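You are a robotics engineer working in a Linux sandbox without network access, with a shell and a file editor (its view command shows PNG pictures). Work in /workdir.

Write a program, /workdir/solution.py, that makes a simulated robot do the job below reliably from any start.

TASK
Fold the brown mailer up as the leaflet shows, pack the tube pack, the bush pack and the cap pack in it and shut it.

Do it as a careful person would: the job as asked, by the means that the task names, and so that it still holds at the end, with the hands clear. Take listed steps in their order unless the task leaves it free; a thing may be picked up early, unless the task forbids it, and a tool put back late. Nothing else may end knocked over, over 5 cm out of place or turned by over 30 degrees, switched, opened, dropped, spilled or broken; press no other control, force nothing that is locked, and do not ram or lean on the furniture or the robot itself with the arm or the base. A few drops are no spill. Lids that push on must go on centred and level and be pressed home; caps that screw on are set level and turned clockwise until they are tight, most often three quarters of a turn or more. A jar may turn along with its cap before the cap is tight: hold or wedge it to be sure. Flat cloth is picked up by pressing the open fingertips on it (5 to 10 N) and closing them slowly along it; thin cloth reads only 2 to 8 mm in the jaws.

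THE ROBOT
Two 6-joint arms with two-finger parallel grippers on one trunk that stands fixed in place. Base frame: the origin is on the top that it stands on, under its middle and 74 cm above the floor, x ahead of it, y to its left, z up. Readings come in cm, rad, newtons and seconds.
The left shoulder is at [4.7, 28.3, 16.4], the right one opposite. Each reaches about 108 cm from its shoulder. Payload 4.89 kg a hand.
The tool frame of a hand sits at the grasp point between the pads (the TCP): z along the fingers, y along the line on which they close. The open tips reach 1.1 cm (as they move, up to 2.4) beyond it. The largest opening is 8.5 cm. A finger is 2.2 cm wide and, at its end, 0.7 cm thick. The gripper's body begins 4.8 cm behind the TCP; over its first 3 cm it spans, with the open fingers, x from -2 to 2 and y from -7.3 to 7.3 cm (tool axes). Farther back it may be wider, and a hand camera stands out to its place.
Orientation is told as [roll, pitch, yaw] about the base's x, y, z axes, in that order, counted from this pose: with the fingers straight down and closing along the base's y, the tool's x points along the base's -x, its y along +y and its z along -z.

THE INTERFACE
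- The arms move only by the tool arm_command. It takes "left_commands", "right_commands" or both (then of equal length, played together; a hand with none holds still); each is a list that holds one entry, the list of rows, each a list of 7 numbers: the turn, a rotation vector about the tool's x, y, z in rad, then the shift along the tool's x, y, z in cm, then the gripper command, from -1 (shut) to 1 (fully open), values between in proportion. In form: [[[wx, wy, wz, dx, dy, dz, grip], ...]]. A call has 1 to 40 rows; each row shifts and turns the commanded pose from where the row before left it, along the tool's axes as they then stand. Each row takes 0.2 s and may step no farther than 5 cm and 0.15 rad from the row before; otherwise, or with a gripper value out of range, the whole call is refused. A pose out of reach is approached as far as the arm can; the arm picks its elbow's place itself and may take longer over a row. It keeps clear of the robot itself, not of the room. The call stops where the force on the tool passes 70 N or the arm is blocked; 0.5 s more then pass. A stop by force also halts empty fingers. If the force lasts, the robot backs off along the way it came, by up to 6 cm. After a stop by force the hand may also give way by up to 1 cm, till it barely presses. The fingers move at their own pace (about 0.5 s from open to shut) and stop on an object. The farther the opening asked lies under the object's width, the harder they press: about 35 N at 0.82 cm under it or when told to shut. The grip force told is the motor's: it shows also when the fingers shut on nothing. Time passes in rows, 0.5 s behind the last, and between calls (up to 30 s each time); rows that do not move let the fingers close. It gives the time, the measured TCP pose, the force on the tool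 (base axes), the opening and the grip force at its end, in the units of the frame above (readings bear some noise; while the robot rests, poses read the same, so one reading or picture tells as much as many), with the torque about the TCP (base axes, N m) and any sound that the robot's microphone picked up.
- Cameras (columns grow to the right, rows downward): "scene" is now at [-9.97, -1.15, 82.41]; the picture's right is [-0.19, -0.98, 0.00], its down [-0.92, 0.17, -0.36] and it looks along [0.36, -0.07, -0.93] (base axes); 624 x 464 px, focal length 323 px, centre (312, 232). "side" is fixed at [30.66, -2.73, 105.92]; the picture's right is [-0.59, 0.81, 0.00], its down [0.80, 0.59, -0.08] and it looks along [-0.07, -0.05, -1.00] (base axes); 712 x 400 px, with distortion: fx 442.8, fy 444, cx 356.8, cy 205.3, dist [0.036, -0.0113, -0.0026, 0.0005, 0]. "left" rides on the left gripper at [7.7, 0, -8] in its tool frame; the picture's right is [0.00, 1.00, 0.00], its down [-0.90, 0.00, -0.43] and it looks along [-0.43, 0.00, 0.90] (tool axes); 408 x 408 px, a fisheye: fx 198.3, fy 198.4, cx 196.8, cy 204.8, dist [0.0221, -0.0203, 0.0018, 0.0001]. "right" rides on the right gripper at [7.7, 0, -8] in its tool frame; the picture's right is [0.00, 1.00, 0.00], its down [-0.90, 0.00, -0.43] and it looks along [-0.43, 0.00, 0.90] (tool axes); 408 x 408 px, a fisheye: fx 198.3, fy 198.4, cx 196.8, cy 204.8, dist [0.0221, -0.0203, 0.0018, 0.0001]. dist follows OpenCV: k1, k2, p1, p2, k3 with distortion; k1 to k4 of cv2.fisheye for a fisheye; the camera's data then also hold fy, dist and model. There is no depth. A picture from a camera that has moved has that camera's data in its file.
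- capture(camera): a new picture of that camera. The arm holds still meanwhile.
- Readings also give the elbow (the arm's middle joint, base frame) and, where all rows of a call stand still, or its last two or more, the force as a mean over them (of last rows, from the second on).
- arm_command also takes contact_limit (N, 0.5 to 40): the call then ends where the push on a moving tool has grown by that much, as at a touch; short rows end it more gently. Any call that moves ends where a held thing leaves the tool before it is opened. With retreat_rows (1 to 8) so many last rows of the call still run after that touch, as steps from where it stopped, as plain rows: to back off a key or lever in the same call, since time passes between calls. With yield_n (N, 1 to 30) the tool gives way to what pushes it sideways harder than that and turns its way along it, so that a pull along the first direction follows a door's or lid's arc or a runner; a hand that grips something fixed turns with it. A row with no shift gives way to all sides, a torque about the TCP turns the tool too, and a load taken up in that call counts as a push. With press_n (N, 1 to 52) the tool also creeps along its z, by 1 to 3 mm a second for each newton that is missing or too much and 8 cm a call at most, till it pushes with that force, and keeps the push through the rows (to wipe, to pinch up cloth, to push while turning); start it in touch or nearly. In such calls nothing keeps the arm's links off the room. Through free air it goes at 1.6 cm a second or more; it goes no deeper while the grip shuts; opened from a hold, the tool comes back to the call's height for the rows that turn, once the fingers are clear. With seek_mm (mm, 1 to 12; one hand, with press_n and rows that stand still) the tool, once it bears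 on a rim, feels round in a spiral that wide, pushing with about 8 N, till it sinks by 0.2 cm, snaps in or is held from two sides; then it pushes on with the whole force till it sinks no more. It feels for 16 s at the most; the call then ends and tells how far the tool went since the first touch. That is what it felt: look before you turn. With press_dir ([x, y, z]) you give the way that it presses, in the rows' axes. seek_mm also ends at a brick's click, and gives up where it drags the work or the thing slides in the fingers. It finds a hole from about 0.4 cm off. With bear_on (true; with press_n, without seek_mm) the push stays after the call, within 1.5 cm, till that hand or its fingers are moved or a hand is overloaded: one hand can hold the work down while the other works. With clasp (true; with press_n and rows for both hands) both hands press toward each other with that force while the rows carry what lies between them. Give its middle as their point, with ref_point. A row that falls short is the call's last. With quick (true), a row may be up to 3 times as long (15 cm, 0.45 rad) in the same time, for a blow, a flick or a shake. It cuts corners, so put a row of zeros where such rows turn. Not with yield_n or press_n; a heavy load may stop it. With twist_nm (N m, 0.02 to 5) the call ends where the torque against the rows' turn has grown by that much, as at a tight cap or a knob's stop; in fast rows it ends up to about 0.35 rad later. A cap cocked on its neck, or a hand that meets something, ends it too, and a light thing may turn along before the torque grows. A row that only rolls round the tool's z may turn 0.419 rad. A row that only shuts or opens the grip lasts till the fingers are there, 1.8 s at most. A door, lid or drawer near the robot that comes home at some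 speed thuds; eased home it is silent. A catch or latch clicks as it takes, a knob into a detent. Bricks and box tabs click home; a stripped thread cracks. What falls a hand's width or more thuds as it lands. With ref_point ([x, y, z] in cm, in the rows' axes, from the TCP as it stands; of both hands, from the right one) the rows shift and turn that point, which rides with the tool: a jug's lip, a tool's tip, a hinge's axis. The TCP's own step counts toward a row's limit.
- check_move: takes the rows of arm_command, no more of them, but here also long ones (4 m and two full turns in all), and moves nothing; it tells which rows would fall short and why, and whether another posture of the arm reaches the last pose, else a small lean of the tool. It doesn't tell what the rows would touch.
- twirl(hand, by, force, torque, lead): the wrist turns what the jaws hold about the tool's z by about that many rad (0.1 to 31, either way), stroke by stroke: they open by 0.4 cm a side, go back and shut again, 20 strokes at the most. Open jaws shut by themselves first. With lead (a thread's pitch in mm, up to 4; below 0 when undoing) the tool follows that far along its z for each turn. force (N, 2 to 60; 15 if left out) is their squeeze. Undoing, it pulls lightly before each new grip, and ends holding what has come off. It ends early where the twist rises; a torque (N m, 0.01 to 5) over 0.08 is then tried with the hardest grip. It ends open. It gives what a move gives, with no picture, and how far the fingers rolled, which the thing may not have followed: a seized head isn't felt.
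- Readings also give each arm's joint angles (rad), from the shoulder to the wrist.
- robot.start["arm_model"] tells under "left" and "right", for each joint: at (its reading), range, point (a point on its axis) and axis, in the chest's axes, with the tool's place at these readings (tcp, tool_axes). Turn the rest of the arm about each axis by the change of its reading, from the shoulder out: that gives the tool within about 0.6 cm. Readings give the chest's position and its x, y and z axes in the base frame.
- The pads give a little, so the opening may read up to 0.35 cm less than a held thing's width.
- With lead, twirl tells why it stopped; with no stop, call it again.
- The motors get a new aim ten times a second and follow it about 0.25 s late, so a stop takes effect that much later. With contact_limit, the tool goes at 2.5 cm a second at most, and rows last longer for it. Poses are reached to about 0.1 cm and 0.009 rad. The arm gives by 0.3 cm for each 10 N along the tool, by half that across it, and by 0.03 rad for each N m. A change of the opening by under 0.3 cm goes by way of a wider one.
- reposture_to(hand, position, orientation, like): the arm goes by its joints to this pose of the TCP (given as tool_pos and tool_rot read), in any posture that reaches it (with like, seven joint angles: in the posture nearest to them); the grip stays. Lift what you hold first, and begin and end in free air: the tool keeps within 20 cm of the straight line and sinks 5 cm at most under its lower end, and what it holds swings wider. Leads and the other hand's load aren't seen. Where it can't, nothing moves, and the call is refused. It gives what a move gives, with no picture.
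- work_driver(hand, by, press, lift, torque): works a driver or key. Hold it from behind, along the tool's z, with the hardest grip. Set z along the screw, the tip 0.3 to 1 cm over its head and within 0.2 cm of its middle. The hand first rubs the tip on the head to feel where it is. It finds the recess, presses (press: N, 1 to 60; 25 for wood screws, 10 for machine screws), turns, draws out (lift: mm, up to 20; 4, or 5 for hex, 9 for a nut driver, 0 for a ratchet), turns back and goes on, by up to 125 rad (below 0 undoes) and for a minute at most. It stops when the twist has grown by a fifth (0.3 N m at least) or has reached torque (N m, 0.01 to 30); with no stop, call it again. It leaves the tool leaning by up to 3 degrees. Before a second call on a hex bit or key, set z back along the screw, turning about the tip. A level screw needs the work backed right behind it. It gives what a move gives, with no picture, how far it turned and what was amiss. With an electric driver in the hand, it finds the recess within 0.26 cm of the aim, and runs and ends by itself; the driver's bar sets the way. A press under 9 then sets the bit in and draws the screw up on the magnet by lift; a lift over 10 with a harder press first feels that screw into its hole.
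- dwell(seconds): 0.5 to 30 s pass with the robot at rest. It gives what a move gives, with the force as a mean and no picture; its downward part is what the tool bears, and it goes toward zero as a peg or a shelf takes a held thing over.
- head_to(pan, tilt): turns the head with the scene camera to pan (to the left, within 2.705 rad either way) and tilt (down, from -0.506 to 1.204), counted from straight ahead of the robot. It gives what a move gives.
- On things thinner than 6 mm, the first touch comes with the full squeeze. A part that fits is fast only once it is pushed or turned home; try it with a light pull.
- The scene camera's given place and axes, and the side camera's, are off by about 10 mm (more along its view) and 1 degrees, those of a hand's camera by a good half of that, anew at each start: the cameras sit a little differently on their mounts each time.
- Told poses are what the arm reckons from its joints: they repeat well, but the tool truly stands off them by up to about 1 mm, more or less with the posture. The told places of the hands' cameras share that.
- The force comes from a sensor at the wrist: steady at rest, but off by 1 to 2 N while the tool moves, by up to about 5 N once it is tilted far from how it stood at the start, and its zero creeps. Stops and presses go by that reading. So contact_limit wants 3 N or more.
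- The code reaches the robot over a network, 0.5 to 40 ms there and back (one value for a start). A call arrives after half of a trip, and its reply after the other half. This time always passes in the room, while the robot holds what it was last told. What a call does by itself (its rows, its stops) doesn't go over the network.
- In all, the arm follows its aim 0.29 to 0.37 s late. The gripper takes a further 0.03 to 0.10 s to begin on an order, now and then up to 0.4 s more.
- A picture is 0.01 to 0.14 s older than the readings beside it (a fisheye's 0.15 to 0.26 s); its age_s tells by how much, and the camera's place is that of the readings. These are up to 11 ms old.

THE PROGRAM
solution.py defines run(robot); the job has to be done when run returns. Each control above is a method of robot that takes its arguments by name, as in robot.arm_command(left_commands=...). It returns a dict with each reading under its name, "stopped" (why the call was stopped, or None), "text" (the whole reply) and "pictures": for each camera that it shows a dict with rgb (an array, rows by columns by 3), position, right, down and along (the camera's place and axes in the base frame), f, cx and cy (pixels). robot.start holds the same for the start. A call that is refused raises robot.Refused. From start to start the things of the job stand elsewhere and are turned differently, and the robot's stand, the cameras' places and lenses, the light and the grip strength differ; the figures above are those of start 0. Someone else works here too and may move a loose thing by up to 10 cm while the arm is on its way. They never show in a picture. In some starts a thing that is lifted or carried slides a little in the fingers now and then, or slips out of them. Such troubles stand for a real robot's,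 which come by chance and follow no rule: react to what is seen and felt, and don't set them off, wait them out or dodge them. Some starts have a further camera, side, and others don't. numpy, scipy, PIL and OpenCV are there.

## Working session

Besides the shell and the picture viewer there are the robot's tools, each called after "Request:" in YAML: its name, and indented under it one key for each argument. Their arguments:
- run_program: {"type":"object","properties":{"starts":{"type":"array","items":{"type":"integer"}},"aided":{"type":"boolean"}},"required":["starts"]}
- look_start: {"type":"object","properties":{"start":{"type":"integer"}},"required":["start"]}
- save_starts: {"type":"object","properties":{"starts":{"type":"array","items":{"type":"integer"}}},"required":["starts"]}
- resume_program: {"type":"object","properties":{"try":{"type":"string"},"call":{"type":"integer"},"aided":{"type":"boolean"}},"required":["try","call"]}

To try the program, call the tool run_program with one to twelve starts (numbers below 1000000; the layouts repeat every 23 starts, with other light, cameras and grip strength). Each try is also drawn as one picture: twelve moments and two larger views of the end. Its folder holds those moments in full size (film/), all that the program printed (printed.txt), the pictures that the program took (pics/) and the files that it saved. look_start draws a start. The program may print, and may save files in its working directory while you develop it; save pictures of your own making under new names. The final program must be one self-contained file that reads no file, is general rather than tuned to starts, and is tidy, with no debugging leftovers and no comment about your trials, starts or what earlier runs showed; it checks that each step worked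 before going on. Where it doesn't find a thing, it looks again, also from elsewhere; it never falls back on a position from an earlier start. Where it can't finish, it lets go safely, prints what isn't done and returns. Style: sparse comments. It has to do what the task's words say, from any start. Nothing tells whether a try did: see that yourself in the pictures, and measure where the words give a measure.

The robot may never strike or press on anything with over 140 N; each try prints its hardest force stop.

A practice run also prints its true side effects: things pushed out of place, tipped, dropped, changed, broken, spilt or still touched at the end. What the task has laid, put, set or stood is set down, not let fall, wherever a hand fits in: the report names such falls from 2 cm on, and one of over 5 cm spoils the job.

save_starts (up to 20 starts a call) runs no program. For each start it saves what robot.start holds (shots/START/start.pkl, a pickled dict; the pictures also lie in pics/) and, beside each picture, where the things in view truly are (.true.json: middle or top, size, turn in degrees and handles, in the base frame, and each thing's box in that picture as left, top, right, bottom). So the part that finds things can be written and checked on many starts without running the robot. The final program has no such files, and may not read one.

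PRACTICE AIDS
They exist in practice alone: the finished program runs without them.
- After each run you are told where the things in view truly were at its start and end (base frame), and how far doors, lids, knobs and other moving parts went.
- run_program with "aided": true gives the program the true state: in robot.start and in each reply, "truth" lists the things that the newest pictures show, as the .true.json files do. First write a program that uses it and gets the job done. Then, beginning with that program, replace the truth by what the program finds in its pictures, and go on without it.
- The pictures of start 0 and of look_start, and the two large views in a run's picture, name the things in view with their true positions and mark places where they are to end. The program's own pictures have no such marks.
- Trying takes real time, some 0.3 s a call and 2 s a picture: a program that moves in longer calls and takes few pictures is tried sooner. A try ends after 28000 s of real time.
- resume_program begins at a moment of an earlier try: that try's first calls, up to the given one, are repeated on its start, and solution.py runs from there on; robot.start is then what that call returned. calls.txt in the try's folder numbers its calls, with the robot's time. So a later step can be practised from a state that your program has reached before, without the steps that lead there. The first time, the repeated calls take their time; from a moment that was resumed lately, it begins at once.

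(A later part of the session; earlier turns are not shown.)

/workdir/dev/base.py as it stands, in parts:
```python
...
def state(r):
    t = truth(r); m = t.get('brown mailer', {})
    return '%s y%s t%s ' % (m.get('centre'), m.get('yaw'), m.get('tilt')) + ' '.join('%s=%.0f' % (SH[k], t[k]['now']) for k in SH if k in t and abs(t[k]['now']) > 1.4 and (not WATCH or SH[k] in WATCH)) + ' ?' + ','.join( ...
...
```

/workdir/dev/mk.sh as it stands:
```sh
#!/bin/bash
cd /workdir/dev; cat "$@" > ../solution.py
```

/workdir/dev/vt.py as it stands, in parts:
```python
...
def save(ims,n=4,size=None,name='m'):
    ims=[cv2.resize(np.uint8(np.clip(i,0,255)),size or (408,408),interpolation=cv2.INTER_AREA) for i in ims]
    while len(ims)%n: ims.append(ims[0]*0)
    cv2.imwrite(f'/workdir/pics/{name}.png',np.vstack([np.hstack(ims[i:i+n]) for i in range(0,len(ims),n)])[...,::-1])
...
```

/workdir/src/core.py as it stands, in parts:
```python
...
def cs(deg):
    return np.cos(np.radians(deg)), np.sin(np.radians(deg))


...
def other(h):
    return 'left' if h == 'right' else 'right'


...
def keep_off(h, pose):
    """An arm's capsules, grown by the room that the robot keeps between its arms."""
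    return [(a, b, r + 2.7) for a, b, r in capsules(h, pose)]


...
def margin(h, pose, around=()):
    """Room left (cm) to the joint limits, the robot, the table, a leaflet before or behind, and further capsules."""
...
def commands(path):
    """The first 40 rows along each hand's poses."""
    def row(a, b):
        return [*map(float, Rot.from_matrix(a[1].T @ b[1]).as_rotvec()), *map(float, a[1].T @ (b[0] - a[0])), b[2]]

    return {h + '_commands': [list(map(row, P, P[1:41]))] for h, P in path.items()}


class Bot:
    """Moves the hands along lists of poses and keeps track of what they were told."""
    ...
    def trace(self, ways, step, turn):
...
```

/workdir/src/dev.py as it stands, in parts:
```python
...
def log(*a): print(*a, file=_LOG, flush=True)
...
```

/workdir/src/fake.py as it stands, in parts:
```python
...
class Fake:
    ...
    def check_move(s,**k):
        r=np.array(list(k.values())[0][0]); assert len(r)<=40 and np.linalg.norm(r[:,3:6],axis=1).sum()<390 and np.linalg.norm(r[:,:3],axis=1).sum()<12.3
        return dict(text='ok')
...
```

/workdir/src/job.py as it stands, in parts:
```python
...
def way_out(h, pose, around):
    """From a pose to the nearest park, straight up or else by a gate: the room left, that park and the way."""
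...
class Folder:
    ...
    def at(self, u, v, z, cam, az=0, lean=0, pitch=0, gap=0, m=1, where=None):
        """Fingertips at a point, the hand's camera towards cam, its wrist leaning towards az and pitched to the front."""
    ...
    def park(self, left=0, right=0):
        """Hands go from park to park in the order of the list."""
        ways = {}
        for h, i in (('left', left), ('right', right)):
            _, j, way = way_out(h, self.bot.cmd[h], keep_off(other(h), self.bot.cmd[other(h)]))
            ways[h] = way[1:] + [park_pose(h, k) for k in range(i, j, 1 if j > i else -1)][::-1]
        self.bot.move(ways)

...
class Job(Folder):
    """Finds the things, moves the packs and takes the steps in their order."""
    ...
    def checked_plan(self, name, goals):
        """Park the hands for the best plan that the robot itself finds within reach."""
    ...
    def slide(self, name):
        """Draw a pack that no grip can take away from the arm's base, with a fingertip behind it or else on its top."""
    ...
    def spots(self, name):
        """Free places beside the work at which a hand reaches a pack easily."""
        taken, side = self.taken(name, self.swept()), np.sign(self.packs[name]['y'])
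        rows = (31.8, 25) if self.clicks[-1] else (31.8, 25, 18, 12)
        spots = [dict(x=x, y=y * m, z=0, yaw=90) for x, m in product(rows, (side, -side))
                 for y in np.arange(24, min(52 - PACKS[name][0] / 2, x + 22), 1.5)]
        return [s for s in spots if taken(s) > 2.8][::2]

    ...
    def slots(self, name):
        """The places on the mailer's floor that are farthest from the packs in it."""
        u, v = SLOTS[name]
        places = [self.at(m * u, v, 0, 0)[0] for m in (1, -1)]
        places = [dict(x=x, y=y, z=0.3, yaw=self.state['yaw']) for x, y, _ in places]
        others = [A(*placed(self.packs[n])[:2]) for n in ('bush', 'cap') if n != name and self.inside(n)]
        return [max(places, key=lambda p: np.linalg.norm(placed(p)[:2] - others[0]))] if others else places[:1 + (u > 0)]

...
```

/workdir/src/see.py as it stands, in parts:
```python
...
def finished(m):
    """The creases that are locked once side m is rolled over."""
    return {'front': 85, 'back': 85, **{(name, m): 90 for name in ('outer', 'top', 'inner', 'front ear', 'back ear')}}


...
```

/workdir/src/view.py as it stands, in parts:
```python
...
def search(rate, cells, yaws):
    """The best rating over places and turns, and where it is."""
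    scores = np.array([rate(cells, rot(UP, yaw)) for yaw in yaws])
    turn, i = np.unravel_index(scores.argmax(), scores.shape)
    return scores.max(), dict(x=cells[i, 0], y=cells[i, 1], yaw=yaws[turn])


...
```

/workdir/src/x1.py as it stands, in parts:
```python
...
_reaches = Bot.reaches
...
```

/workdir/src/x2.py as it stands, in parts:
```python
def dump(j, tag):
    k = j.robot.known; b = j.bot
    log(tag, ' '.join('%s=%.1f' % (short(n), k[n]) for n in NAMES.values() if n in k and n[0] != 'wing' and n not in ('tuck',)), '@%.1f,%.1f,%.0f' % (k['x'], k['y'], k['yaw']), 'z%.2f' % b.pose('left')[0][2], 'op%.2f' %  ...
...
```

```bash
cd /workdir; cat src/see.py src/view.py
```

```text
# ---------------------------------------------------------------- shapes

def blank():
    """Panels as name: (parent, point on the crease, direction away from it, outline).

    The origin is the middle of the base, u runs along the front wall and v towards the lid."""
    def both(half):
        return half + [(-u, v) for u, v in half[::-1]]

    ear = [(10, 6.25), (14.9, 6.25), (15.3, 6.7), (15.3, 10.7), (13, 12), (10, 12.2)]
    panels = {
        'base': (None, (0, 0), (0, 1), both([(10.33, -5.9), (10.33, 5.9)])),
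        'front': ('base', (0, -5.9), (0, -1), both([(0.1, -11.2), (0.85, -11.55), (1.2, -12.4), (10, -12.4), (10, -5.9)])),
        'back': ('base', (0, 5.9), (0, 1), both([(10, 5.9), (10, 12.43)])),
        'lid': ('back', (0, 12.43), (0, 1), both([(9.2, 12.43), (9.2, 23.9)])),
        'tuck': ('lid', (0, 23.9), (0, 1), both([(8.6, 23.9), (8.6, 27.5), (8, 29.1), (6.4, 29.75)]))}
    inner = [(17.51, 5.55), (23.7, 5.25), (23.7, 4.1), (23.95, 4.1), (23.95, 2.2), (23.7, 2.2)]
    sides = {
        'front ear': ('front', 10, [(u, -v) for u, v in ear[::-1]]),
        'back ear': ('back', 10, ear),
        'outer': ('base', 10.33, [(10.33, -6), (16.83, -6), (16.83, 6), (10.33, 6)]),
        'top': ('outer', 16.83, [(16.83, -6), (17.51, -5.55), (17.51, 5.55), (16.83, 6)]),
        'inner': ('top', 17.51, [(u, -v) for u, v in inner] + inner[::-1]),
        'wing': ('lid', 9.2, [(9.2, 12.85), (11, 13.4), (12.3, 14.5), (13.5, 16), (14.5, 17.5), (14.5, 21.4), (9.2, 23.2)])}
    for m, (name, (parent, hinge, outline)) in product((1, -1), sides.items()):
        parent = parent if parent in panels else (parent, m)
        panels[name, m] = parent, (m * hinge, 0), (m, 0), [(m * u, v) for u, v in outline][::m]
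    return panels


class Shape:
    """Hinged flat panels. A state holds x, y, z, yaw and the angles of the creases."""

    def __init__(self, panels, thick, step):
        self.panels, self.thick = panels, thick
        rim, normal, along, fill, owner = [], [], [], [], []
        for i, (_, _, _, outline) in enumerate(panels.values()):
            P = np.array(outline, float)
            for a, b in zip(P, np.roll(P, -1, 0)):
                t, n = unit(b - a), max(1, round(np.linalg.norm(b - a) / step))
                for f in (0, *((np.arange(n) + 0.5) / n)):
                    rim.append((*(a + f * (b - a)), 0))
                    along.append((*t, 0))
                    normal.append((t[1], -t[0], 0) if f else (0, 0, 0))
                    owner.append(i)
            fill += [(*(P.mean(0) + f * (p - P.mean(0))), 0, i) for p in P for f in (0.45, 0.85)]
        self.rim, self.normal, self.along, self.owner, self.fill = map(np.array, (rim, normal, along, owner, fill))

    def frames(self, state):
        F = {None: (rot(UP, state['yaw']), A(state['x'], state['y'], state.get('z', 0) + self.thick / 2))}
        for name, (parent, at, out, _) in self.panels.items():
            R, t = F[parent]
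            Q, at = rot((out[1], -out[0], 0), state.get(name, 0)), A(*at, 0)
            F[name] = R @ Q, t + R @ (at - Q @ at)
        return [np.array(x[1:]) for x in zip(*F.values())]

    def place(self, state, points, owner):
        R, t = self.frames(state)
        return np.einsum('nij,...nj->...ni', R[owner], points) + t[owner]

    def faces(self):
        return np.array([self.rim + s * self.thick / 2 * UP for s in (-1, 1)])

    def mask(self, view, state):
        q = np.round(view.project(self.place(state, self.faces(), self.owner)).clip(-2000, 2000) * 8).astype(np.int32)
        mask = np.zeros(view.rgb.shape[:2], np.uint8)
        for i in range(len(self.panels)):
            low, high = np.ascontiguousarray(q[:, self.owner == i])
            for polygon in (low, high, cv2.convexHull(np.vstack([low, high])) if len(self.panels) == 1 else high):
                cv2.fillPoly(mask, [polygon], 1, shift=3)
        return mask


def box(length, width, height):
    outline = [(a * length / 2, b * width / 2) for a, b in ((1, -1), (1, 1), (-1, 1), (-1, -1))]
    return Shape({'body': (None, (0, 0), (0, 1), outline)}, height, 0.4)


def finished(m):
    """The creases that are locked once side m is rolled over."""
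    return {'front': 85, 'back': 85, **{(name, m): 90 for name in ('outer', 'top', 'inner', 'front ear', 'back ear')}}


MAILER = Shape(blank(), 0.3, 0.8)
PACKS = {'tube': (13.5, 3.4, 1.7), 'bush': (7.0, 4.2, 1.7), 'cap': (6.6, 4.2, 1.7)}


# ---------------------------------------------------------------- pictures

def sample(image, q):
    flat = q.reshape(-1, 2).astype(np.float32)
    flat = np.pad(flat, ((0, -len(flat) % 256), (0, 0))).reshape(-1, 256, 2)
    got = cv2.remap(image, flat, None, cv2.INTER_LINEAR, borderMode=cv2.BORDER_CONSTANT)
    return got.reshape(-1, *image.shape[2:])[:q.size // 2].reshape(*q.shape[:-1], *image.shape[2:])


def warmth(rgb):
    return (rgb[..., 0] - rgb[..., 2]) / (rgb.sum(-1) + 0.03)


class View:
    """A picture with its camera; mount is that camera's offset (cm, degrees) from where it is said to be."""

    def __init__(self, name, picture, mount, robot_parts):
        self.name, self.mount = name, mount
        self.rgb = cv2.GaussianBlur(picture['rgb'].astype(np.float32), (0, 0), 0.7)
        self.eye, self.axes = A(*picture['position']), np.array([picture[k] for k in ('right', 'down', 'along')])
        self.f, self.centre = A(picture['f'], picture.get('fy', picture['f'])), A(picture['cx'], picture['cy']) - 0.5
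        self.fisheye, self.dist = picture.get('model') == 'fisheye', np.resize([*picture.get('dist', ()), 0, 0, 0, 0, 0], 5)
        rows, cols = self.rgb.shape[:2]
        q = (np.stack(np.meshgrid(np.arange(0, cols, 4), np.arange(0, rows, 4)), -1) + 1.5 - self.centre) / self.f
        r = np.linalg.norm(q, axis=-1, keepdims=True) + 1e-9
        angle = r if self.fisheye else np.arctan(r)
        rays = np.concatenate([q / r * np.sin(angle), np.cos(angle)], -1).reshape(-1, 3) @ self.axes
        ends = self.eye + rays * (self.eye[2] / np.maximum(-rays[:, 2:], self.eye[2] / 200))
        parts = [c for c, gap in zip(robot_parts, gaps([(self.eye, self.eye, 0)], robot_parts)[0]) if gap > 1]
        clear = gaps([(self.eye, end, 0) for end in ends], parts).min(1) > 0.4
        whole = lambda cells: cv2.resize(cells.reshape(q.shape[:2]).astype(np.float32), (cols, rows)) > 0.9
        self.clear = whole(clear & (r.ravel() < 1.03))
        self.table = self.clear & whole((np.abs(ends[:, 0] - 18) < 15) & (np.abs(ends[:, 1]) < 48) & (ends[:, 2] < 0.1))

    def project(self, P, mount=None):
        m = self.mount if mount is None else mount
        x, y, z = np.moveaxis(((P - self.eye) @ self.axes.T - m[:3]) @ Rot.from_rotvec(np.radians(m[3:])).as_matrix(), -1, 0)
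        k = self.dist
        if self.fisheye:
            r = np.hypot(x, y) + 1e-9
            a = np.minimum(np.arctan2(r, z), 1.7)
            s = a * np.polyval([*k[3::-1], 1], a * a) / r
            x, y = x * s, y * s
        else:
            x, y = (np.clip(t / np.maximum(z, 0.1), -2, 2) for t in (x, y))
            r2 = np.minimum(x * x + y * y, 1.6)
            s = np.polyval([k[4], k[1], k[0], 1], r2)
            x, y = (x * s + 2 * k[2] * x * y + k[3] * (r2 + 2 * x * x), y * s + k[2] * (r2 + 2 * y * y) + 2 * k[3] * x * y)
        return np.stack([x, y], -1) * self.f + self.centre

    def grey(self, first=None):
        """Colour of the bare table: at first the coolest that there is much of, later that one in this picture's light."""
        seen = self.rgb[self.table]
        if first is None:
            seen = seen[seen.sum(1) > 0.5 * np.median(seen.sum(1))]
            return np.median(seen[warmth(seen) < np.percentile(warmth(seen), 12) + 0.06], 0)
        light = seen[np.abs(warmth(seen) - warmth(first)) < 0.06].sum(1) / first.sum()
        light = light[light > 0.45]
        return first * (np.clip(np.median(light), 0.75, 1.3) if len(light) > 500 else 1)

    def classify(self, grey):
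        """Mark where the picture tells anything, how much it looks like card, and each pack's contrast and hue."""
        ramp = lambda x, a, b: np.clip((x - a) / (b - a), 0, 1).astype(np.float32)
        grow = lambda mask, n: cv2.dilate(mask.astype(np.uint8), np.ones((n, n), np.uint8)) > 0
        rgb = self.rgb / grey.astype(np.float32)
        light, warm = rgb.mean(-1) + 0.01, warmth(rgb)
        self.known = (self.clear & ~grow((light < 0.4) & (np.abs(warm + 0.03) < 0.13) | (light < 0.1), 3)).astype(np.float32)
        blue, yellow, glow = -warm * light, (rgb[..., 1] - rgb[..., 2]) / 3, np.log(light.clip(0.5))
        self.card = ramp(warm, 0, 0.18) * ~grow(yellow > 0.22 * light, 5)
        self.goods = grow(np.maximum(blue, yellow) > 0.22 * light, 15 if self.fisheye else 5)
        plain = ramp(np.abs(warm - 0.04), 0.1, 0.06)
        self.tones = {'tube': (2.5 * ramp(blue, 0, 0.16), 2 * ramp(blue, 0.04, 0.1)),
                      'bush': (2 * ramp(yellow, 0, 0.3) + glow, 2.5 * ramp(yellow, 0.14, 0.21)),
                      'cap': (3.3 * glow - 2 * ramp(np.abs(warm), 0.08, 0.25), 3 * plain - 1.8)}
        self.shaded = {**self.tones, 'tube': (2.5 * ramp(-warm, -0.03, 0.17), 2 * ramp(-warm, 0.03, 0.1))}
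        white, self.glaring = ramp(rgb.min(-1), 1.35, 1.75), dict(self.tones)
        for name in ('tube', 'bush'):
            tone, hue = self.tones[name]
            self.glaring[name] = np.maximum(tone, 2.5 * white), hue + 0.8 * white

    def edges(self, state, reach):
        """Points of the mailer's silhouette, their normals in the picture and where the edge is seen along those."""
        shape, faces = MAILER, MAILER.faces()
        P = shape.place(state, faces, shape.owner)
        q = self.project(P)
        n = (self.project(shape.place(state, faces[0] + 0.1 * shape.along, shape.owner)) - q[0]) @ [[0, 1], [-1, 0]]
        n /= np.linalg.norm(n, axis=1, keepdims=True) + 1e-9
        scale = np.linalg.norm(P[0] - self.eye, axis=1) / self.f[0]
        mask, found = shape.mask(self, state).astype(np.float32), []
        for out in (n, -n):
            face = (q * out).sum(-1).argmax(0)
            p = q[face, np.arange(len(n))]
            free = sample(mask, p + 2 * out) + sample(mask, p + 3.5 * out) < 0.2
            i = np.flatnonzero(free & shape.normal.any(1) & (sample(self.known, p) > 0.5) & (scale > 0.035))
            if not len(i):
                continue
            step = np.clip(reach / scale[i] / 16, 0.35, 2.5)[:, None]
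            s = np.arange(-22, 23) * step
            line = p[i, None] + s[..., None] * out[i, None]
            ink, known = sample(self.card, line), sample(self.known, line) > 0.9
            a, b, k = ink[:, 6:-6], ink[:, 7:-5], known[:, 1:-11] & known[:, 6:-6] & known[:, 12:]
            falls = (a >= 0.5) & (b < 0.5) & (ink[:, 1:-11] > 0.6) & (ink[:, 12:] < 0.4) & k
            where = s[:, 6:-6] + step * (a - 0.5) / np.maximum(a - b, 1e-6)
            where = where[np.arange(len(i)), np.where(falls, np.abs(where), 1e3).argmin(1)]
            i, where = i[falls.any(1)], where[falls.any(1)]
            found.append((i, face[i], out[i], (p[i] * out[i]).sum(1) + where, scale[i]))
        return [np.concatenate(x) for x in zip(*found)]


def fit(views, state, spread, reaches, mounts=None):
    """Move the free entries of a state (and the mounts) until the mailer's silhouette lies on the edges seen."""
    keys, mounts, faces = list(spread), mounts or {}, MAILER.faces()
    x = A(*(state.get(k, 0) for k in keys), *(m for mount in mounts.values() for m in mount))
    prior = np.r_[x[:len(keys)], np.zeros(6 * len(mounts))]
    sigma = A(*spread.values(), *(0.8 if camera == 'scene' else 0.45 for camera in mounts for _ in range(6)))
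    unpack = lambda x: ({**state, **dict(zip(keys, x))}, dict(zip(mounts, x[len(keys):].reshape(-1, 6))))
    for reach in reaches:
        seen = [(v, e) for v in views if (e := v.edges(unpack(x)[0], reach)) and len(e[0])]
        if not seen:
            return state

        def misses(x):
            now, mount = unpack(x)
            P = MAILER.place(now, faces, MAILER.owner)
            return np.concatenate([((v.project(P[face, i], mount.get(v.name)) * n).sum(1) - at) * scale
                                   for v, (i, face, n, at, scale) in seen])

        noise = np.concatenate([0.08 + 0.7 * e[4] for _, e in seen])
        r = misses(x)
        J = np.array([(misses(x + 0.01 * e) - r) / 0.01 for e in np.eye(len(x))]).T
        d = np.zeros(len(x))
        for _ in range(6):
            w = 0.25 / noise ** 2 / (1 + ((r + J @ d) / np.maximum(noise, reach / 3)) ** 2) ** 2
            H = J.T @ (w[:, None] * J) + np.diag(sigma ** -2)
            d = -np.linalg.solve(H, J.T @ (w * r) + (x - prior) / sigma ** 2)
        x = x + d
        for camera, mount in unpack(x)[1].items():
            mounts[camera][:] = mount
    return unpack(x)[0]


def grid(x, y, dx, dy, step):
    xs, ys = (middle + np.arange(-half, half + 0.01, step) for middle, half in ((x, dx), (y, dy)))
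    return np.stack(np.meshgrid(xs, ys, 0), -1).reshape(-1, 3)


def search(rate, cells, yaws):
    """The best rating over places and turns, and where it is."""
    scores = np.array([rate(cells, rot(UP, yaw)) for yaw in yaws])
    turn, i = np.unravel_index(scores.argmax(), scores.shape)
    return scores.max(), dict(x=cells[i, 0], y=cells[i, 1], yaw=yaws[turn])


def overlap(views, state):
    """Area (cm2) of the mailer's silhouettes that looks like card, less the area that does not; and the area seen."""
    total = np.zeros(2)
    for v in views:
        mask = MAILER.mask(v, state) > 0
        pixel = (np.clip(np.linalg.norm(v.eye - (state['x'], state['y'], 3)), 20, 70) / v.f[0]) ** 2
        known = v.known[mask] * ~v.goods[mask]
        total += pixel * A(((2 * v.card[mask] - 1) * known).sum(), known.sum())
    return total


def track_mailer(views, state, unsure=(), mounts=None):
    """How well the mailer is seen, and its state refined from the expected one; the unsure creases may be at any angle."""
    pose, results = dict(x=3, y=3, yaw=8), []
    body = MAILER.place({**state, 'x': 0, 'y': 0, 'yaw': 0}, MAILER.fill[::2, :3], MAILER.fill[::2, 3].astype(int))
    locked = [k for m in (1, -1) if state.get(('top', m), 0) > 80 for k in finished(m)]
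    aloft = ('lid', ('wing', 1), ('wing', -1)) if state.get('back', 0) > 45 and state.get('lid', 0) < 45 else ()
    guesses = [(grid(24, 0, 22, 26, 1.7), np.arange(-180, 180, 7.5), ())]
    if 'x' in state:
        near = grid(state['x'], state['y'], 12, 12, 1.2), state['yaw'] + np.arange(-30, 31, 6), ()
        guesses[:0] = [(None, None, ())] + [(None, None, aloft)] * bool(aloft) + [near]

    def rate(cells, R):
        return sum(sample((2 * v.card - 1) * v.known, v.project(cells[:, None] + body @ R.T)) for v in views[:3]).sum(1)

    for cells, yaws, bent in guesses:
        now = {**state, **({} if cells is None else search(rate, cells, yaws)[1])}
        for key in (*unsure, *bent):
            now[key] = max(np.arange(0, 111, 7.5),
                           key=lambda a: overlap(views, {**now, key: a})[0] - 0.08 * abs(a - state.get(key, 0)))
        loose = [k for k in list(MAILER.panels)[1:] if (now.get(k) or 'ear' in k[0] or k in aloft) and k not in locked]
        now = fit(views, now, {**pose, **dict.fromkeys(loose, 1.5)}, (2.5, 1.5), mounts)
        now = fit(views, now, {**pose, **dict.fromkeys(loose, 6)}, (1.2, 0.8, 0.5, 0.4), mounts)
        good, seen = overlap(views, now)
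        results.append((good / (seen + 20) - 0.02 * len(results), now))
        if results[-1][0] > 0.8:
            break
    return max(results, key=lambda r: r[0])


def rate_pack(name, views, light, x, y, z, dx, dy, step):
    """Rates places of a pack by its hue and by the contrast along each side of its top, in a map made of all views."""
    length, width, height = PACKS[name]
    corner, pixel = A(x - dx - 9, y - dy - 9), step / 2
    xy = corner + pixel * np.stack(np.meshgrid(np.arange((2 * dx + 18) / pixel), np.arange((2 * dy + 18) / pixel)), -1)
    total, weight = 0, 1e-3
    for v in views:
        layers = np.dstack([*getattr(v, light)[name], v.clear])
        top, foot = (sample(layers, v.project(np.insert(xy, 2, level, -1))) for level in (z + height, z))
        w = (top[..., 2] > 0.99) * (30 / np.hypot(np.linalg.norm(xy - v.eye[:2], axis=-1), v.eye[2])) ** 2
        beside = np.where(foot[..., 2] > 0.99, np.minimum(top[..., 0], foot[..., 0]), top[..., 0])
        total, weight = total + w[..., None] * np.dstack([top[..., 0], beside, top[..., 1:]]), weight + w[..., None]
    tone, beside, hue, seen = cv2.split(cv2.GaussianBlur(np.float32(total / weight), (0, 0), 0.7))
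    along = np.linspace(-0.8, 0.8, 5 if step > 0.3 else 12)
    sides = np.array([[(a, b) if i else (b, a) for a in along] for i in (0, 1) for b in (-1, 1)])
    inset = np.where(np.abs(sides) == 1, sides, 0) * (0.15 + 0.6 * step)
    sides = sides * (length / 2, width / 2)

    def rate(cells, R):
        read = lambda image, P: sample(image, (cells[:, None, None, :2] + P @ R[:2, :2].T - corner) / pixel)
        contrast = np.tanh(read(tone, sides - inset) - read(beside, sides + inset))
        contrast = (contrast * (0.3 + 0.7 * read(seen, sides + inset))).mean(-1)
        return (contrast.mean(-1) + contrast.min(-1)) / 2 * read(hue, 0.8 * sides).mean((1, 2)).clip(0, 1)
    return rate


def find_pack(name, views, near=None, dx=28, dy=68):
    """Pose of a pack lying on the table or in the mailer, or None. Close to where it is expected, glare may pass for it."""
    x, y, z = (near['x'], near['y'], near['z']) if near else (18, 0, 0)
    light = 'shaded' if z else 'glaring' if dx < 5 else 'tones'
    rate = rate_pack(name, views, light, x, y, z, dx, dy, 0.7)
    match, pack = search(rate, grid(x, y, dx, dy, 0.7), np.arange(0, 180, 7.5))
    if match < (0.35 if z else (0.73 if name == 'cap' else 0.48) - 0.15 * (dx < 5)):
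        return None
    x, y, yaw = pack.values()
    yaws = yaw + np.arange(-12, 13, 1.5)
    return {**search(rate_pack(name, views, light, x, y, z, 1, 1, 0.15), grid(x, y, 1.2, 1.2, 0.15), yaws)[1], 'z': z}


class Eyes:
    def __init__(self, robot, bot):
        self.robot, self.bot = robot, bot
        self.mounts = {camera: np.zeros(6) for camera in ('scene', 'left', 'right')}
        self.greys = {}

    def views(self):
        self.bot.wait(0.5)
        parts = POST + [c for h in SIDE for c in capsules(h, self.bot.pose(h))]
        views = [View(c, self.robot.capture(camera=c)['pictures'][c], mount, parts) for c, mount in self.mounts.items()]
        for v in views:
            if v.name not in self.greys:
                self.greys[v.name] = v.grey()
            v.classify(v.grey(self.greys[v.name]))
        return views
```

```bash
cd /workdir; python3 - <<'E'
from PIL import Image, ImageDraw
d='runs/073_start1020/pics/'
fs=['361_scene','367_scene','368_left','373_scene','378_scene','379_left','396_scene','397_left','403_scene']
W=Image.new('RGB',(3*540,3*400))
for i,f in enumerate(fs):
    im=Image.open(d+f+'.png').convert('RGB'); im.thumbnail((540,400)); ImageDraw.Draw(im).text((4,4),f,fill='yellow'); W.paste(im,(i%3*540,i//3*400))
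W.save('pics/m.png')
E
```

```text
(no output)
```

View /workdir/pics/m.png

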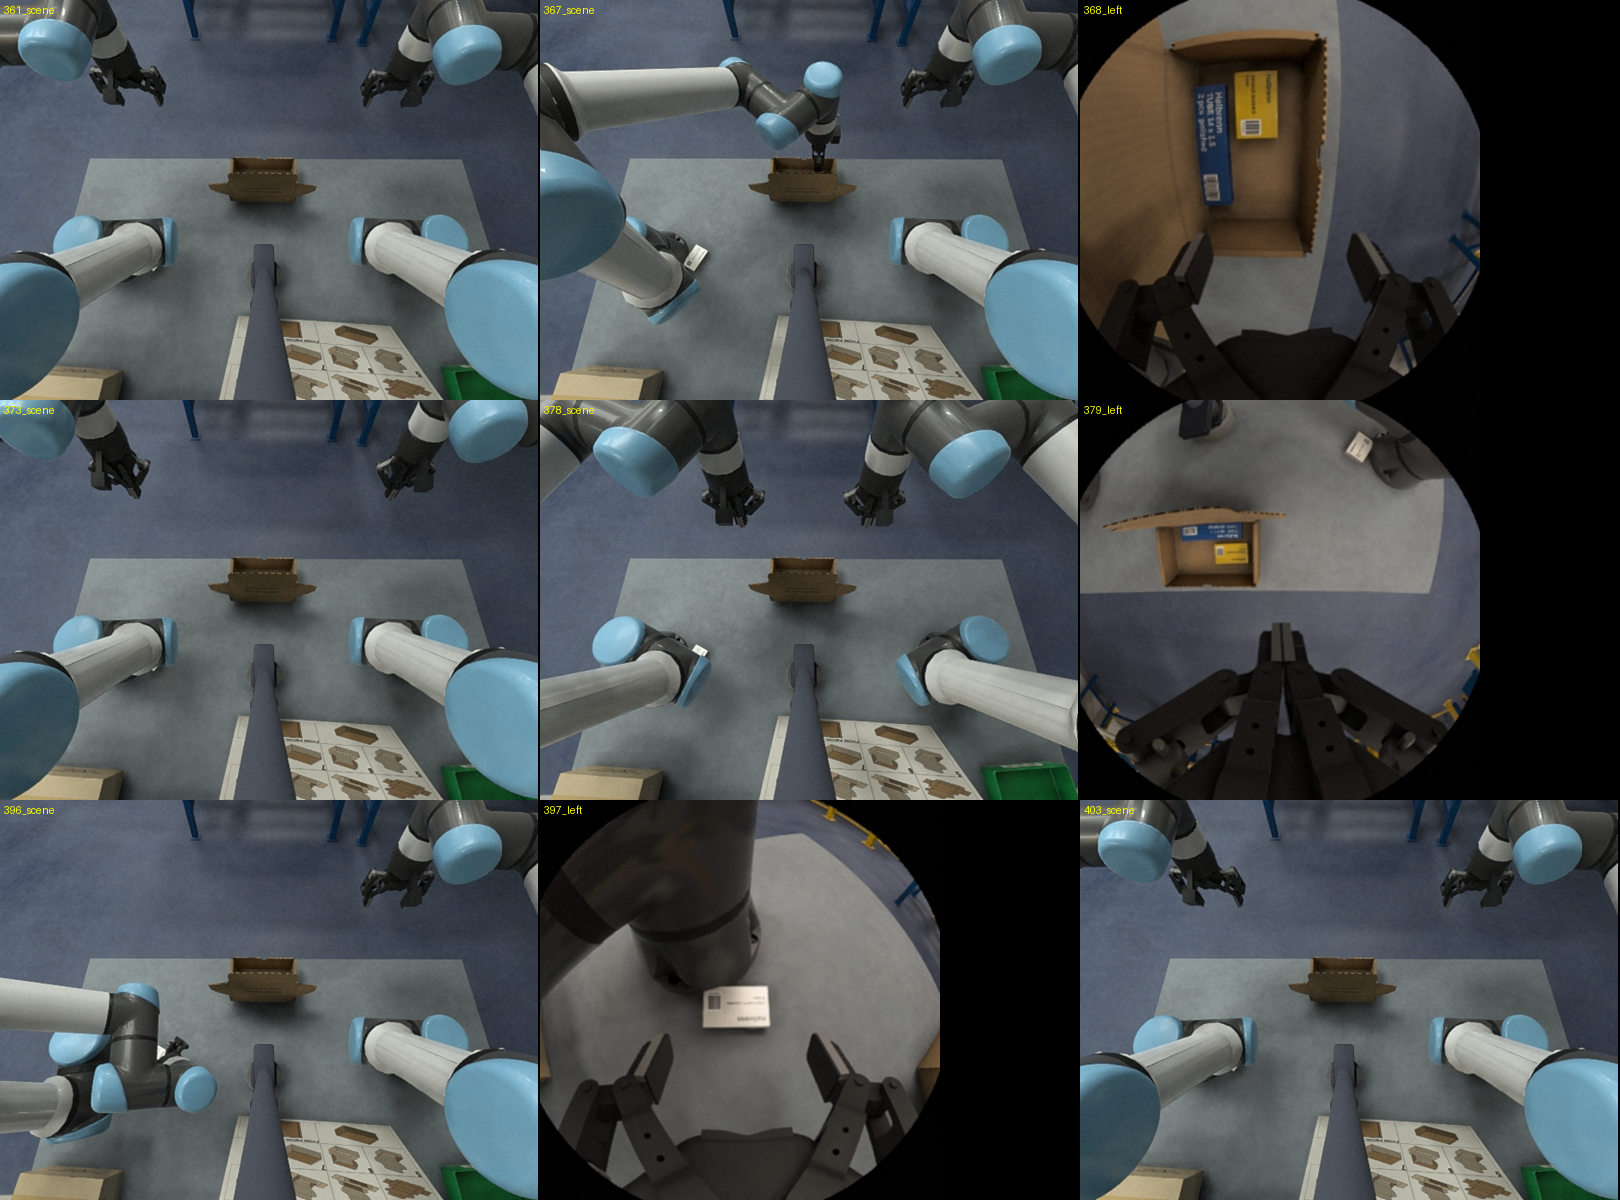

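```bash
cd /workdir; cat src/x5.py src/mk.sh src/fk.sh src/fake.py; cp solution.py solution_073.py; cp src/job.py src/job_073.py.bak; cp src/core.py src/core_073.py.bak; cp src/view.py src/view_073.py.bak; ls runs/068_start1008 | head -50 | tr '\n' ' '; cat runs/073_start1020/pics/397_left.json | head -c 900
```

```text
def restore(robot, path):
    global JOB
    d = pickle.load(open(path, 'rb')); robot.things = truth(robot.start); robot.seen = {}; JOB = j = Job(robot)
    j.state, j.packs, j.clicks, j.ground, j.bot.cmd = d['state'], d['packs'], d['clicks'], d['ground'], d['cmd']
    j.eyes.mounts, j.eyes.greys = d['mounts'], d['greys']; j.survey = lambda: None
    for h in d['holds']: j.holds[h] = (lambda h=h: j.withdraw(h))
    for m in (1, -1):
        if j.clicks[m]: j.state.update(finished(m))
    j.out_of_way = lambda name: True; robot.n = N0
    return j
def main(robot):
    j = restore(robot, AT)
    try: j.run(); log('DONE t=%.0f' % j.bot.last['clock'])
    except Stuck: log('FAILED', j.todo); j.back_off()
_step5 = Job.step
def _skipstep(s, words, *a):
    if FROM and words != FROM[0]: return
    FROM.clear(); _step5(s, words, *a)
Job.step = _skipstep
#!/bin/bash
cd /workdir/src; cat core.py see.py view.py job.py "$@" > ../solution.py
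#!/bin/bash
# compact dry run: fk.sh all|1,2
cd /workdir/src
if [ "$1" = all ]; then (python3 fake.py 0,1,2,3,4,5,6,7,8,9,10,11 > /tmp/f1.txt 2>&1 & python3 fake.py 12,13,14,15,16,17,18,19,20,21,22 > /tmp/f2.txt 2>&1; wait); cat /tmp/f1.txt /tmp/f2.txt; else python3 fake.py $1 2>&1; fi | awk '/^start/{printf "\n%s:", $2; next} /MARGIN/{ if ($6<-0.25 && !seen[$2 $6]++ && $2!~/survey/) printf " %s %s %s;", $2,$3,$6; next} /STUCK|FAILED|Error|None/{ if ($0!=q && n[$0]++<2) printf " %s;", $0; q=$0; next} /^time/{printf " t=%s", $2}' | tr -s ' ' | cut -c1-260 | tr '\n' '|' | sed 's/|/ | /g'; echo
import sys,pickle,json,glob
FAKE=True
exec(open('/workdir/solution.py').read().replace("open('log.txt', 'w')","sys.stdout").replace('pickle.dump(','(lambda *a: 0)(').replace("open('at%03d.pkl' % s.robot.n, 'wb')",'0'))
QUIET=len(sys.argv)<3
class Fake:
    class Refused(Exception): pass
    def __init__(s,n):
        s.start=pickle.load(open(f'/workdir/shots/{n}/start.pkl','rb')); s.t=0
        T={}
        for k in (n+46,n+23,n):
            for f in glob.glob(f'/workdir/shots/{k}/pics/*.true.json'):
                for t in json.load(open(f))['things']: T[t['name']]=t
        s.start['truth']=list(T.values()); s.r=dict(s.start,text='')
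        s.P={h:[A(*s.r[h+'_tool_pos']),Rot.from_euler('xyz',s.r[h+'_tool_rot']).as_matrix()@DOWN] for h in SIDE}
    def arm_command(s,**k):
        n=0
        for h in SIDE:
            for row in k.get(h+'_commands',[[]])[0]:
                p,R=s.P[h]; assert np.linalg.norm(row[3:6])<=5.001 and np.linalg.norm(row[:3])<=0.1501,row
                s.P[h]=[p+R@A(*row[3:6]),R@Rot.from_rotvec(row[:3]).as_matrix()]; s.r[h+'_opening']=(row[6]+1)*4.25
            n=max(n,len(k.get(h+'_commands',[[]])[0]))
            s.r[h+'_tool_pos']=list(s.P[h][0]); s.r[h+'_tool_rot']=list(Rot.from_matrix(s.P[h][1]@DOWN).as_euler('xyz'))
        s.t+=n*0.2+0.5; s.r['text']='heard: click, click'; s.r['stopped']=None; s.r['clock']=s.t
        return dict(s.r)
    def dwell(s,seconds): s.t+=seconds; return dict(s.r)
    def check_move(s,**k):
        r=np.array(list(k.values())[0][0]); assert len(r)<=40 and np.linalg.norm(r[:,3:6],axis=1).sum()<390 and np.linalg.norm(r[:,:3],axis=1).sum()<12.3
        return dict(text='ok')
    def head_to(s,**k): return dict(s.r)
class FakeEyes:
    def __init__(s,*a): s.mounts={}; s.greys={}
    def views(s): return []
Eyes=FakeEyes
def look(s,*u): s.views=[]; return 0
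Folder.look=look
Folder.check_pinch=lambda s,h: None
def survey(s):
    s.bot.move({h: [s.at(22, -33, 20, 0, 300, 15, m=m, where=(0, 0, 90))] for h, m in SIDE.items()})
    t=truth(s.robot.start); s.state={k:v for k,v in true_state(s.robot.start).items() if k in('x','y','yaw')}
    s.packs={n:dict(x=t[n+' pack']['centre'][0],y=t[n+' pack']['centre'][1],yaw=t[n+' pack']['yaw'],z=0) for n in PACKS}
Job.survey=survey
def find_pack(name,views,*a): return dict(JOB.packs[name])
_pb=Job.push_back
def pb(s,name):
    _pb(s,name); p=s.at(0,4,0,0)[0]; s.packs[name].update(x=p[0],y=p[1])
Job.push_back=pb
Bot.opening=lambda s,h: s.last[h+'_opening']+(1.2 if 'JOB' in globals() and getattr(JOB.holds.get(h),'__name__','')=='put_back' else 0.4*(abs(s.last[h+'_opening']-0.5)<0.01))
Bot.force=lambda s,h: A(0,0,33*(h in JOB.holds))
Job.step=_step if QUIET else _devstep
for n in (range(23) if sys.argv[1]=='all' else sys.argv[1].split(',')):
    print('start',n); f=Fake(int(n)); run(f); print('time',round(f.t))
at011.pkl at027.pkl at048.pkl at066.pkl at074.pkl at082.pkl at101.pkl at109.pkl at121.pkl at129.pkl at162.pkl at180.pkl at188.pkl at205.pkl at228.pkl at237.pkl at259.pkl at276.pkl at311.pkl at332.pkl calls.txt film film.png log.txt look00.pkl look01.pkl look02.pkl look03.pkl look04.pkl look05.pkl look06.pkl look07.pkl look08.pkl look09.pkl look10.pkl look11.pkl look12.pkl look13.pkl look14.pkl look15.pkl look16.pkl look17.pkl look18.pkl look19.pkl look20.pkl look21.pkl look22.pkl look23.pkl look24.pkl look25.pkl {"position": [3.58, 28.21, 20.82], "right": [0.8664, -0.4994, -0.0022], "down": [-0.4839, -0.8385, -0.2502], "along": [0.1231, 0.2178, -0.9682], "f": 198.3, "cx": 196.8, "cy": 204.8, "fy": 198.4, "dist": [0.0221, -0.0203, 0.0018, 0.0001], "model": "fisheye", "age_s": 0.241}
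```

```bash
cd /workdir/src; cat > x9.py <<'E'
def main(robot):
    global JOB
    robot.things = {}; robot.seen = {}; JOB = j = Job(robot)
    j.state = dict(x=29.7, y=0.2, yaw=90, **{}); j.state.update(finished(1)); j.state.update(finished(-1)); j.clicks = {1: 2, -1: 2}
    j.packs = dict(tube=dict(x=25.7, y=0.2, yaw=90, z=0.3), bush=dict(x=30.6, y=4.6, yaw=90, z=0.3), cap=dict(x=5.5, y=31.9, yaw=151, z=0))
    def full(s, h, way):
        ok = _reaches(s, h, way); log('   CHECK', len(way), ok, s.robot.reply['text'][:700]); return ok
    Bot.reaches = full
    log(j.checked_plan('cap', j.slots('cap') + j.spots('cap')))
    j.find_again = lambda *a: True
    try: j.slide('cap')
    except Stuck: log(robot.reply['text'][:900])
E
./mk.sh dev.py x1.py x9.py
```

```text
(no output)
```

Request:
resume_program:
  try: "073_start1020"
  call: 351
  aided: true

```text
start 1020: the program ran to its end; ended at 646 s after 10 calls; force stops 0; side effects: none; picture: runs/074_start1020/film.png
truly, at the start (base frame, cm): brown mailer middle [19.0, 3.9, 0.2], turned 115.0 degrees; tube pack middle [22.8, -44.2, 0.9], turned 91.0 degrees; brown mailer inside top [18.6, 3.7, 0.3], turned 115.0 degrees; bush pack middle [26.5, 30.3, 0.9], turned -159.0 degrees; cap pack middle [14.6, 31.8, 0.9], turned 155.0 degrees; brown mailer left front ear middle [32.6, -3.6, 0.2], turned to -0.0 degrees (shut 90.0, open 0.0); brown mailer left inner wall middle [27.9, -14.8, 0.2], turned to 0.0 degrees (shut 90.0, open 0.0); brown mailer left wall top middle [26.4, -11.6, 0.2], turned to 0.0 degrees (shut 90.0, open 0.0); brown mailer left outer wall middle [24.8, -8.4, 0.2], turned to -0.0 degrees (shut 90.0, open 0.0); brown mailer front wall middle [27.2, 7.8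, 0.2], turned to 0.0 degrees (shut 90.0, open 0.0)
truly, at the end (base frame, cm): brown mailer middle [29.7, 0.2, 0.2], turned 89.0 degrees; tube pack middle [25.7, 0.2, 1.2], turned -91.0 degrees; brown mailer inside top [29.3, 0.2, 0.3], turned 89.0 degrees; bush pack middle [30.6, 4.6, 1.2], turned -90.0 degrees; cap pack middle [5.5, 31.9, 0.9], turned 151.0 degrees; brown mailer right lid wing middle [22.8, 12.0, 12.4], turned to 0.2 degrees (shut 90.0, open 0.0); brown mailer left lid wing middle [22.5, -11.3, 12.4], turned to 0.3 degrees (shut 90.0, open 0.0); brown mailer right wall top middle [29.9, 10.3, 6.7], turned to 84.3 degrees (shut 90.0, open 0.0); brown mailer left wall top middle [29.6, -9.8, 6.7], turned to 88.6 degrees (shut 90.0, open 0.0); brown mailer right front ear middle [33.5, 10.2, 3.5], turned to 89.5 degrees (shut 90.0, open 0.0); brown mailer left front ear middle [33.2, -9.8, 3.5], turned to 89.5 degrees (shut 90.0, open 0.0); brown mailer right outer wall middle [29.9, 10.6, 3.4], turned to 89.5 degrees (shut 90.0, open 0.0); brown mailer left outer wall middle [29.6, -10.1, 3.4], turned to 89.5 degrees (shut 90.0, open 0.0); brown mailer right inner wall middle [29.9, 9.9, 3.5], turned to 95.0 degrees (shut 90.0, open 0.0); brown mailer left inner wall middle [29.6, -9.4, 3.5], turned to 90.8 degrees (shut 90.0, open 0.0); brown mailer tuck flap middle [21.9, 0.4, 20.9], turned to 1.1 degrees (shut 90.0, open 0.0)
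truly, parts that move: brown mailer left front ear turns from 90 (shut) to 0 (open) degrees: -0 at the start, -22.9 to 149.1 on the way, 89.5 at the end; brown mailer left inner wall turns from 90 (shut) to 0 (open) degrees: 0 at the start, 0 to 142.2 on the way, 90.8 at the end; brown mailer left wall top turns from 90 (shut) to 0 (open) degrees: 0 at the start, -0.3 to 89.7 on the way, 88.6 at the end; brown mailer left outer wall turns from 90 (shut) to 0 (open) degrees: -0 at the start, -2.2 to 90.5 on the way, 89.5 at the end; brown mailer front wall turns from 90 (shut) to 0 (open) degrees: 0 at the start, -18.1 to 146.4 on the way, 84.2 at the end; brown mailer right front ear turns from 90 (shut) to 0 (open) degrees: -0 at the start, -22.9 to 149.5 on the way, 89.5 at the end; brown mailer left back ear turns from 90 (shut) to 0 (open) degrees: 0 at the start, -0.3 to 129.6 on the way, 89.5 at the end; brown mailer right outer wall turns from 90 (shut) to 0 (open) degrees: -0 at the start, -0.1 to 90.5 on the way, 89.5 at the end
```

```bash
cd /workdir; cat runs/074_start1020/log.txt | cut -c1-900; cp solution_073.py solution.py
```

```text
   plan cap 6,32,151 left c270 t45 a0 goal[31.8, 24.0, 270.0] r4 [0, 0] gate[2.0, 26.0] 6.6s
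#1 park+6 l r @29.7,0.2,89 FE+=90 O+=90 T+=84 I+=95 FE-=90 O-=90 T-=89 I-=91   
   CHECK 11 False left hand would fall short: row 9, 10, 11, 12, 13, 14, 15, 16, 17 (row 9: the arm would meet the robot's body; short by 2.4 cm and 0.0 rad; another posture of the arm reaches the last pose)
   plan cap 6,32,151 right c90 t-30 a0 goal[31.8, 24.0, 90.0] r4 [0, 4] gate[3.0, 28.0] 4.6s
#3 park+6 l r FR=84 BA=84 BE-=90   
   CHECK 9 False right hand would fall short: row 10, 11, 12, 13, 14, 15, 16 (row 10: the arm would meet the robot's body; short by 4.1 cm and 0.0 rad; another posture of the arm reaches the last pose)
   plan cap 6,32,151 left c270 t45 a0 goal[31.8, 24.0, 270.0] r4 [0, 0] gate[2.0, 26.0] 7.6s
#5 park+6 l r   
   CHECK 11 False left hand would fall short: row 9, 10, 11, 12, 13, 14, 15, 16, 17 (row 9: the arm would meet the robot's body; short by 2.4 cm and 0.0 rad; another posture of the arm reaches the last pose)
   plan cap 6,32,151 right c90 t-30 a0 goal[31.8, 24.0, 90.0] r4 [0, 4] gate[3.0, 28.0] 5.0s
#7 park+6 l e-0.2,-0.2,-0.0 r   
   CHECK 9 False right hand would fall short: row 10, 11, 12, 13, 14, 15, 16 (row 10: the arm would meet the robot's body; short by 4.1 cm and 0.0 rad; another posture of the arm reaches the last pose)
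   plan cap 6,32,151 left c270 t45 a0 goal[31.8, 24.0, 270.0] r4 [0, 0] gate[2.0, 26.0] 7.8s
#9 park+6 l r   
   CHECK 11 False left hand would fall short: row 9, 10, 11, 12, 13, 14, 15, 16, 17 (row 9: the arm would meet the robot's body; short by 2.4 cm and 0.0 rad; another posture of the arm reaches the last pose)
None
   STUCK the cap pack is out of reach
left hand would fall short: row 9, 10, 11, 12, 13, 14, 15, 16, 17 (row 9: the arm would meet the robot's body; short by 2.4 cm and 0.0 rad; another posture of the arm reaches the last pose)
real 76
```

```bash
cd /workdir/src; cat > x10.py <<'E'
def main(robot):
    global JOB
    robot.things = {}; robot.seen = {}; JOB = j = Job(robot); bot = j.bot; out = []
    j.state = dict(x=29.7, y=0.2, yaw=90); j.packs = {}
    for h, parks in (('left', dict(left=0, right=0)), ('right', dict(left=4, right=0)), ('right', dict(left=3, right=0))):
        j.park(**parks); near = keep_off(other(h), bot.cmd[other(h)])
        for phi, (lean, side), cam, gap in product((-150, -120, -90, -60, -30, 0, 30, 60), ((0, 0), (20, 0), (40, 0), (55, 0), (40, 50), (40, -50)), (180, 0, 90, 270), (0, 7)):
            tip = lambda r, z: j.at(0, 0, z, phi + side + cam, phi + side, lean, gap=gap, where=(6 + r * cs(phi)[0], 42 + r * cs(phi)[1], 0))
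            z = 1.7 if not gap else 0.8
            rs = np.arange(19, 6, -0.5)
            if margin(h, tip(19, z), near) < 0 or margin(h, tip(15, z), near) < -1: continue
            entry, start, way_in = way_out(h, tip(19, 9), near)
            if entry < -0.3: continue
            P = bot.trace({h: way_in[::-1] + [tip(19, z)]}, 25, 1.0)[h]; n = len(P) - 1
            if n > 14: continue
            P += [tip(r, z) for r in rs[1:]]
            try: t = robot.check_move(**commands({h: P}))['text']
            except robot.Refused as e: log('refused', e); continue
            m = re.search(r'\(row (\d+): ([^;]*)', t)
            k = int(m[1]) - n if m else len(rs)
            model = next((r for r in rs if margin(h, tip(r, z), near) < -0.3), 6)
            out.append(dict(h=h, parks=parks, phi=phi, lean=lean, side=side, cam=cam, gap=gap, k=k, why=m and m[2], model=model, poses=P[n:], other=bot.cmd[other(h)], text=t))
    pickle.dump(out, open('probe.pkl', 'wb')); log(len(out))
E
./mk.sh dev.py x1.py x10.py
```

```text
(no output)
```

Request:
resume_program:
  try: "073_start1020"
  call: 351

```text
start 1020: the program ran to its end; ended at 615 s after 337 calls; force stops 0; side effects: none; picture: runs/075_start1020/film.png
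truly, at the start (base frame, cm): brown mailer middle [19.0, 3.9, 0.2], turned 115.0 degrees; tube pack middle [22.8, -44.2, 0.9], turned 91.0 degrees; brown mailer inside top [18.6, 3.7, 0.3], turned 115.0 degrees; bush pack middle [26.5, 30.3, 0.9], turned -159.0 degrees; cap pack middle [14.6, 31.8, 0.9], turned 155.0 degrees; brown mailer left front ear middle [32.6, -3.6, 0.2], turned to -0.0 degrees (shut 90.0, open 0.0); brown mailer left inner wall middle [27.9, -14.8, 0.2], turned to 0.0 degrees (shut 90.0, open 0.0); brown mailer left wall top middle [26.4, -11.6, 0.2], turned to 0.0 degrees (shut 90.0, open 0.0); brown mailer left outer wall middle [24.8, -8.4, 0.2], turned to -0.0 degrees (shut 90.0, open 0.0); brown mailer front wall middle [27.2, 7.8, 0.2], turned to 0.0 degrees (shut 90.0, open 0.0)
truly, at the end (base frame, cm): brown mailer middle [29.7, 0.2, 0.2], turned 89.0 degrees; tube pack middle [25.7, 0.2, 1.2], turned -91.0 degrees; brown mailer inside top [29.3, 0.2, 0.3], turned 89.0 degrees; bush pack middle [30.6, 4.6, 1.2], turned -90.0 degrees; cap pack middle [5.5, 31.9, 0.9], turned 151.0 degrees; brown mailer left lid wing middle [22.5, -11.3, 12.4], turned to 0.3 degrees (shut 90.0, open 0.0); brown mailer left wall top middle [29.6, -9.8, 6.7], turned to 88.6 degrees (shut 90.0, open 0.0); brown mailer left outer wall middle [29.6, -10.1, 3.4], turned to 89.5 degrees (shut 90.0, open 0.0); brown mailer left inner wall middle [29.6, -9.4, 3.5], turned to 90.8 degrees (shut 90.0, open 0.0); brown mailer left back ear middle [26.0, -9.7, 3.5], turned to 89.5 degrees (shut 90.0, open 0.0); brown mailer tuck flap middle [21.9, 0.4, 20.9], turned to 1.1 degrees (shut 90.0, open 0.0); brown mailer lid middle [22.7, 0.3, 12.3], turned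 to 0.4 degrees (shut 90.0, open 0.0); brown mailer front wall middle [36.0, 0.1, 3.4], turned to 84.2 degrees (shut 90.0, open 0.0); brown mailer back wall middle [23.5, 0.3, 3.4], turned to 84.3 degrees (shut 90.0, open 0.0)
truly, parts that move: brown mailer left front ear turns from 90 (shut) to 0 (open) degrees: -0 at the start, -0 to -0 on the way, -0 at the end; brown mailer left inner wall turns from 90 (shut) to 0 (open) degrees: 0 at the start, 0 to 90.8 on the way, 90.8 at the end; brown mailer left wall top turns from 90 (shut) to 0 (open) degrees: 0 at the start, 0 to 88.6 on the way, 88.6 at the end; brown mailer left outer wall turns from 90 (shut) to 0 (open) degrees: -0 at the start, -0 to 89.5 on the way, 89.5 at the end; brown mailer front wall turns from 90 (shut) to 0 (open) degrees: 0 at the start, 0 to 84.2 on the way, 84.2 at the end; brown mailer right lid wing turns from 90 (shut) to 0 (open) degrees: 0.2 at the start, 0.2 to 0.2 on the way, 0.2 at the end; brown mailer left lid wing turns from 90 (shut) to 0 (open) degrees: 0.3 at the start, 0.3 to 0.3 on the way, 0.3 at the end; brown mailer right wall top turns from 90 (shut) to 0 (open) degrees: 84.3 at the start, 84.3 to 84.3 on the way, 84.3 at the end
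```

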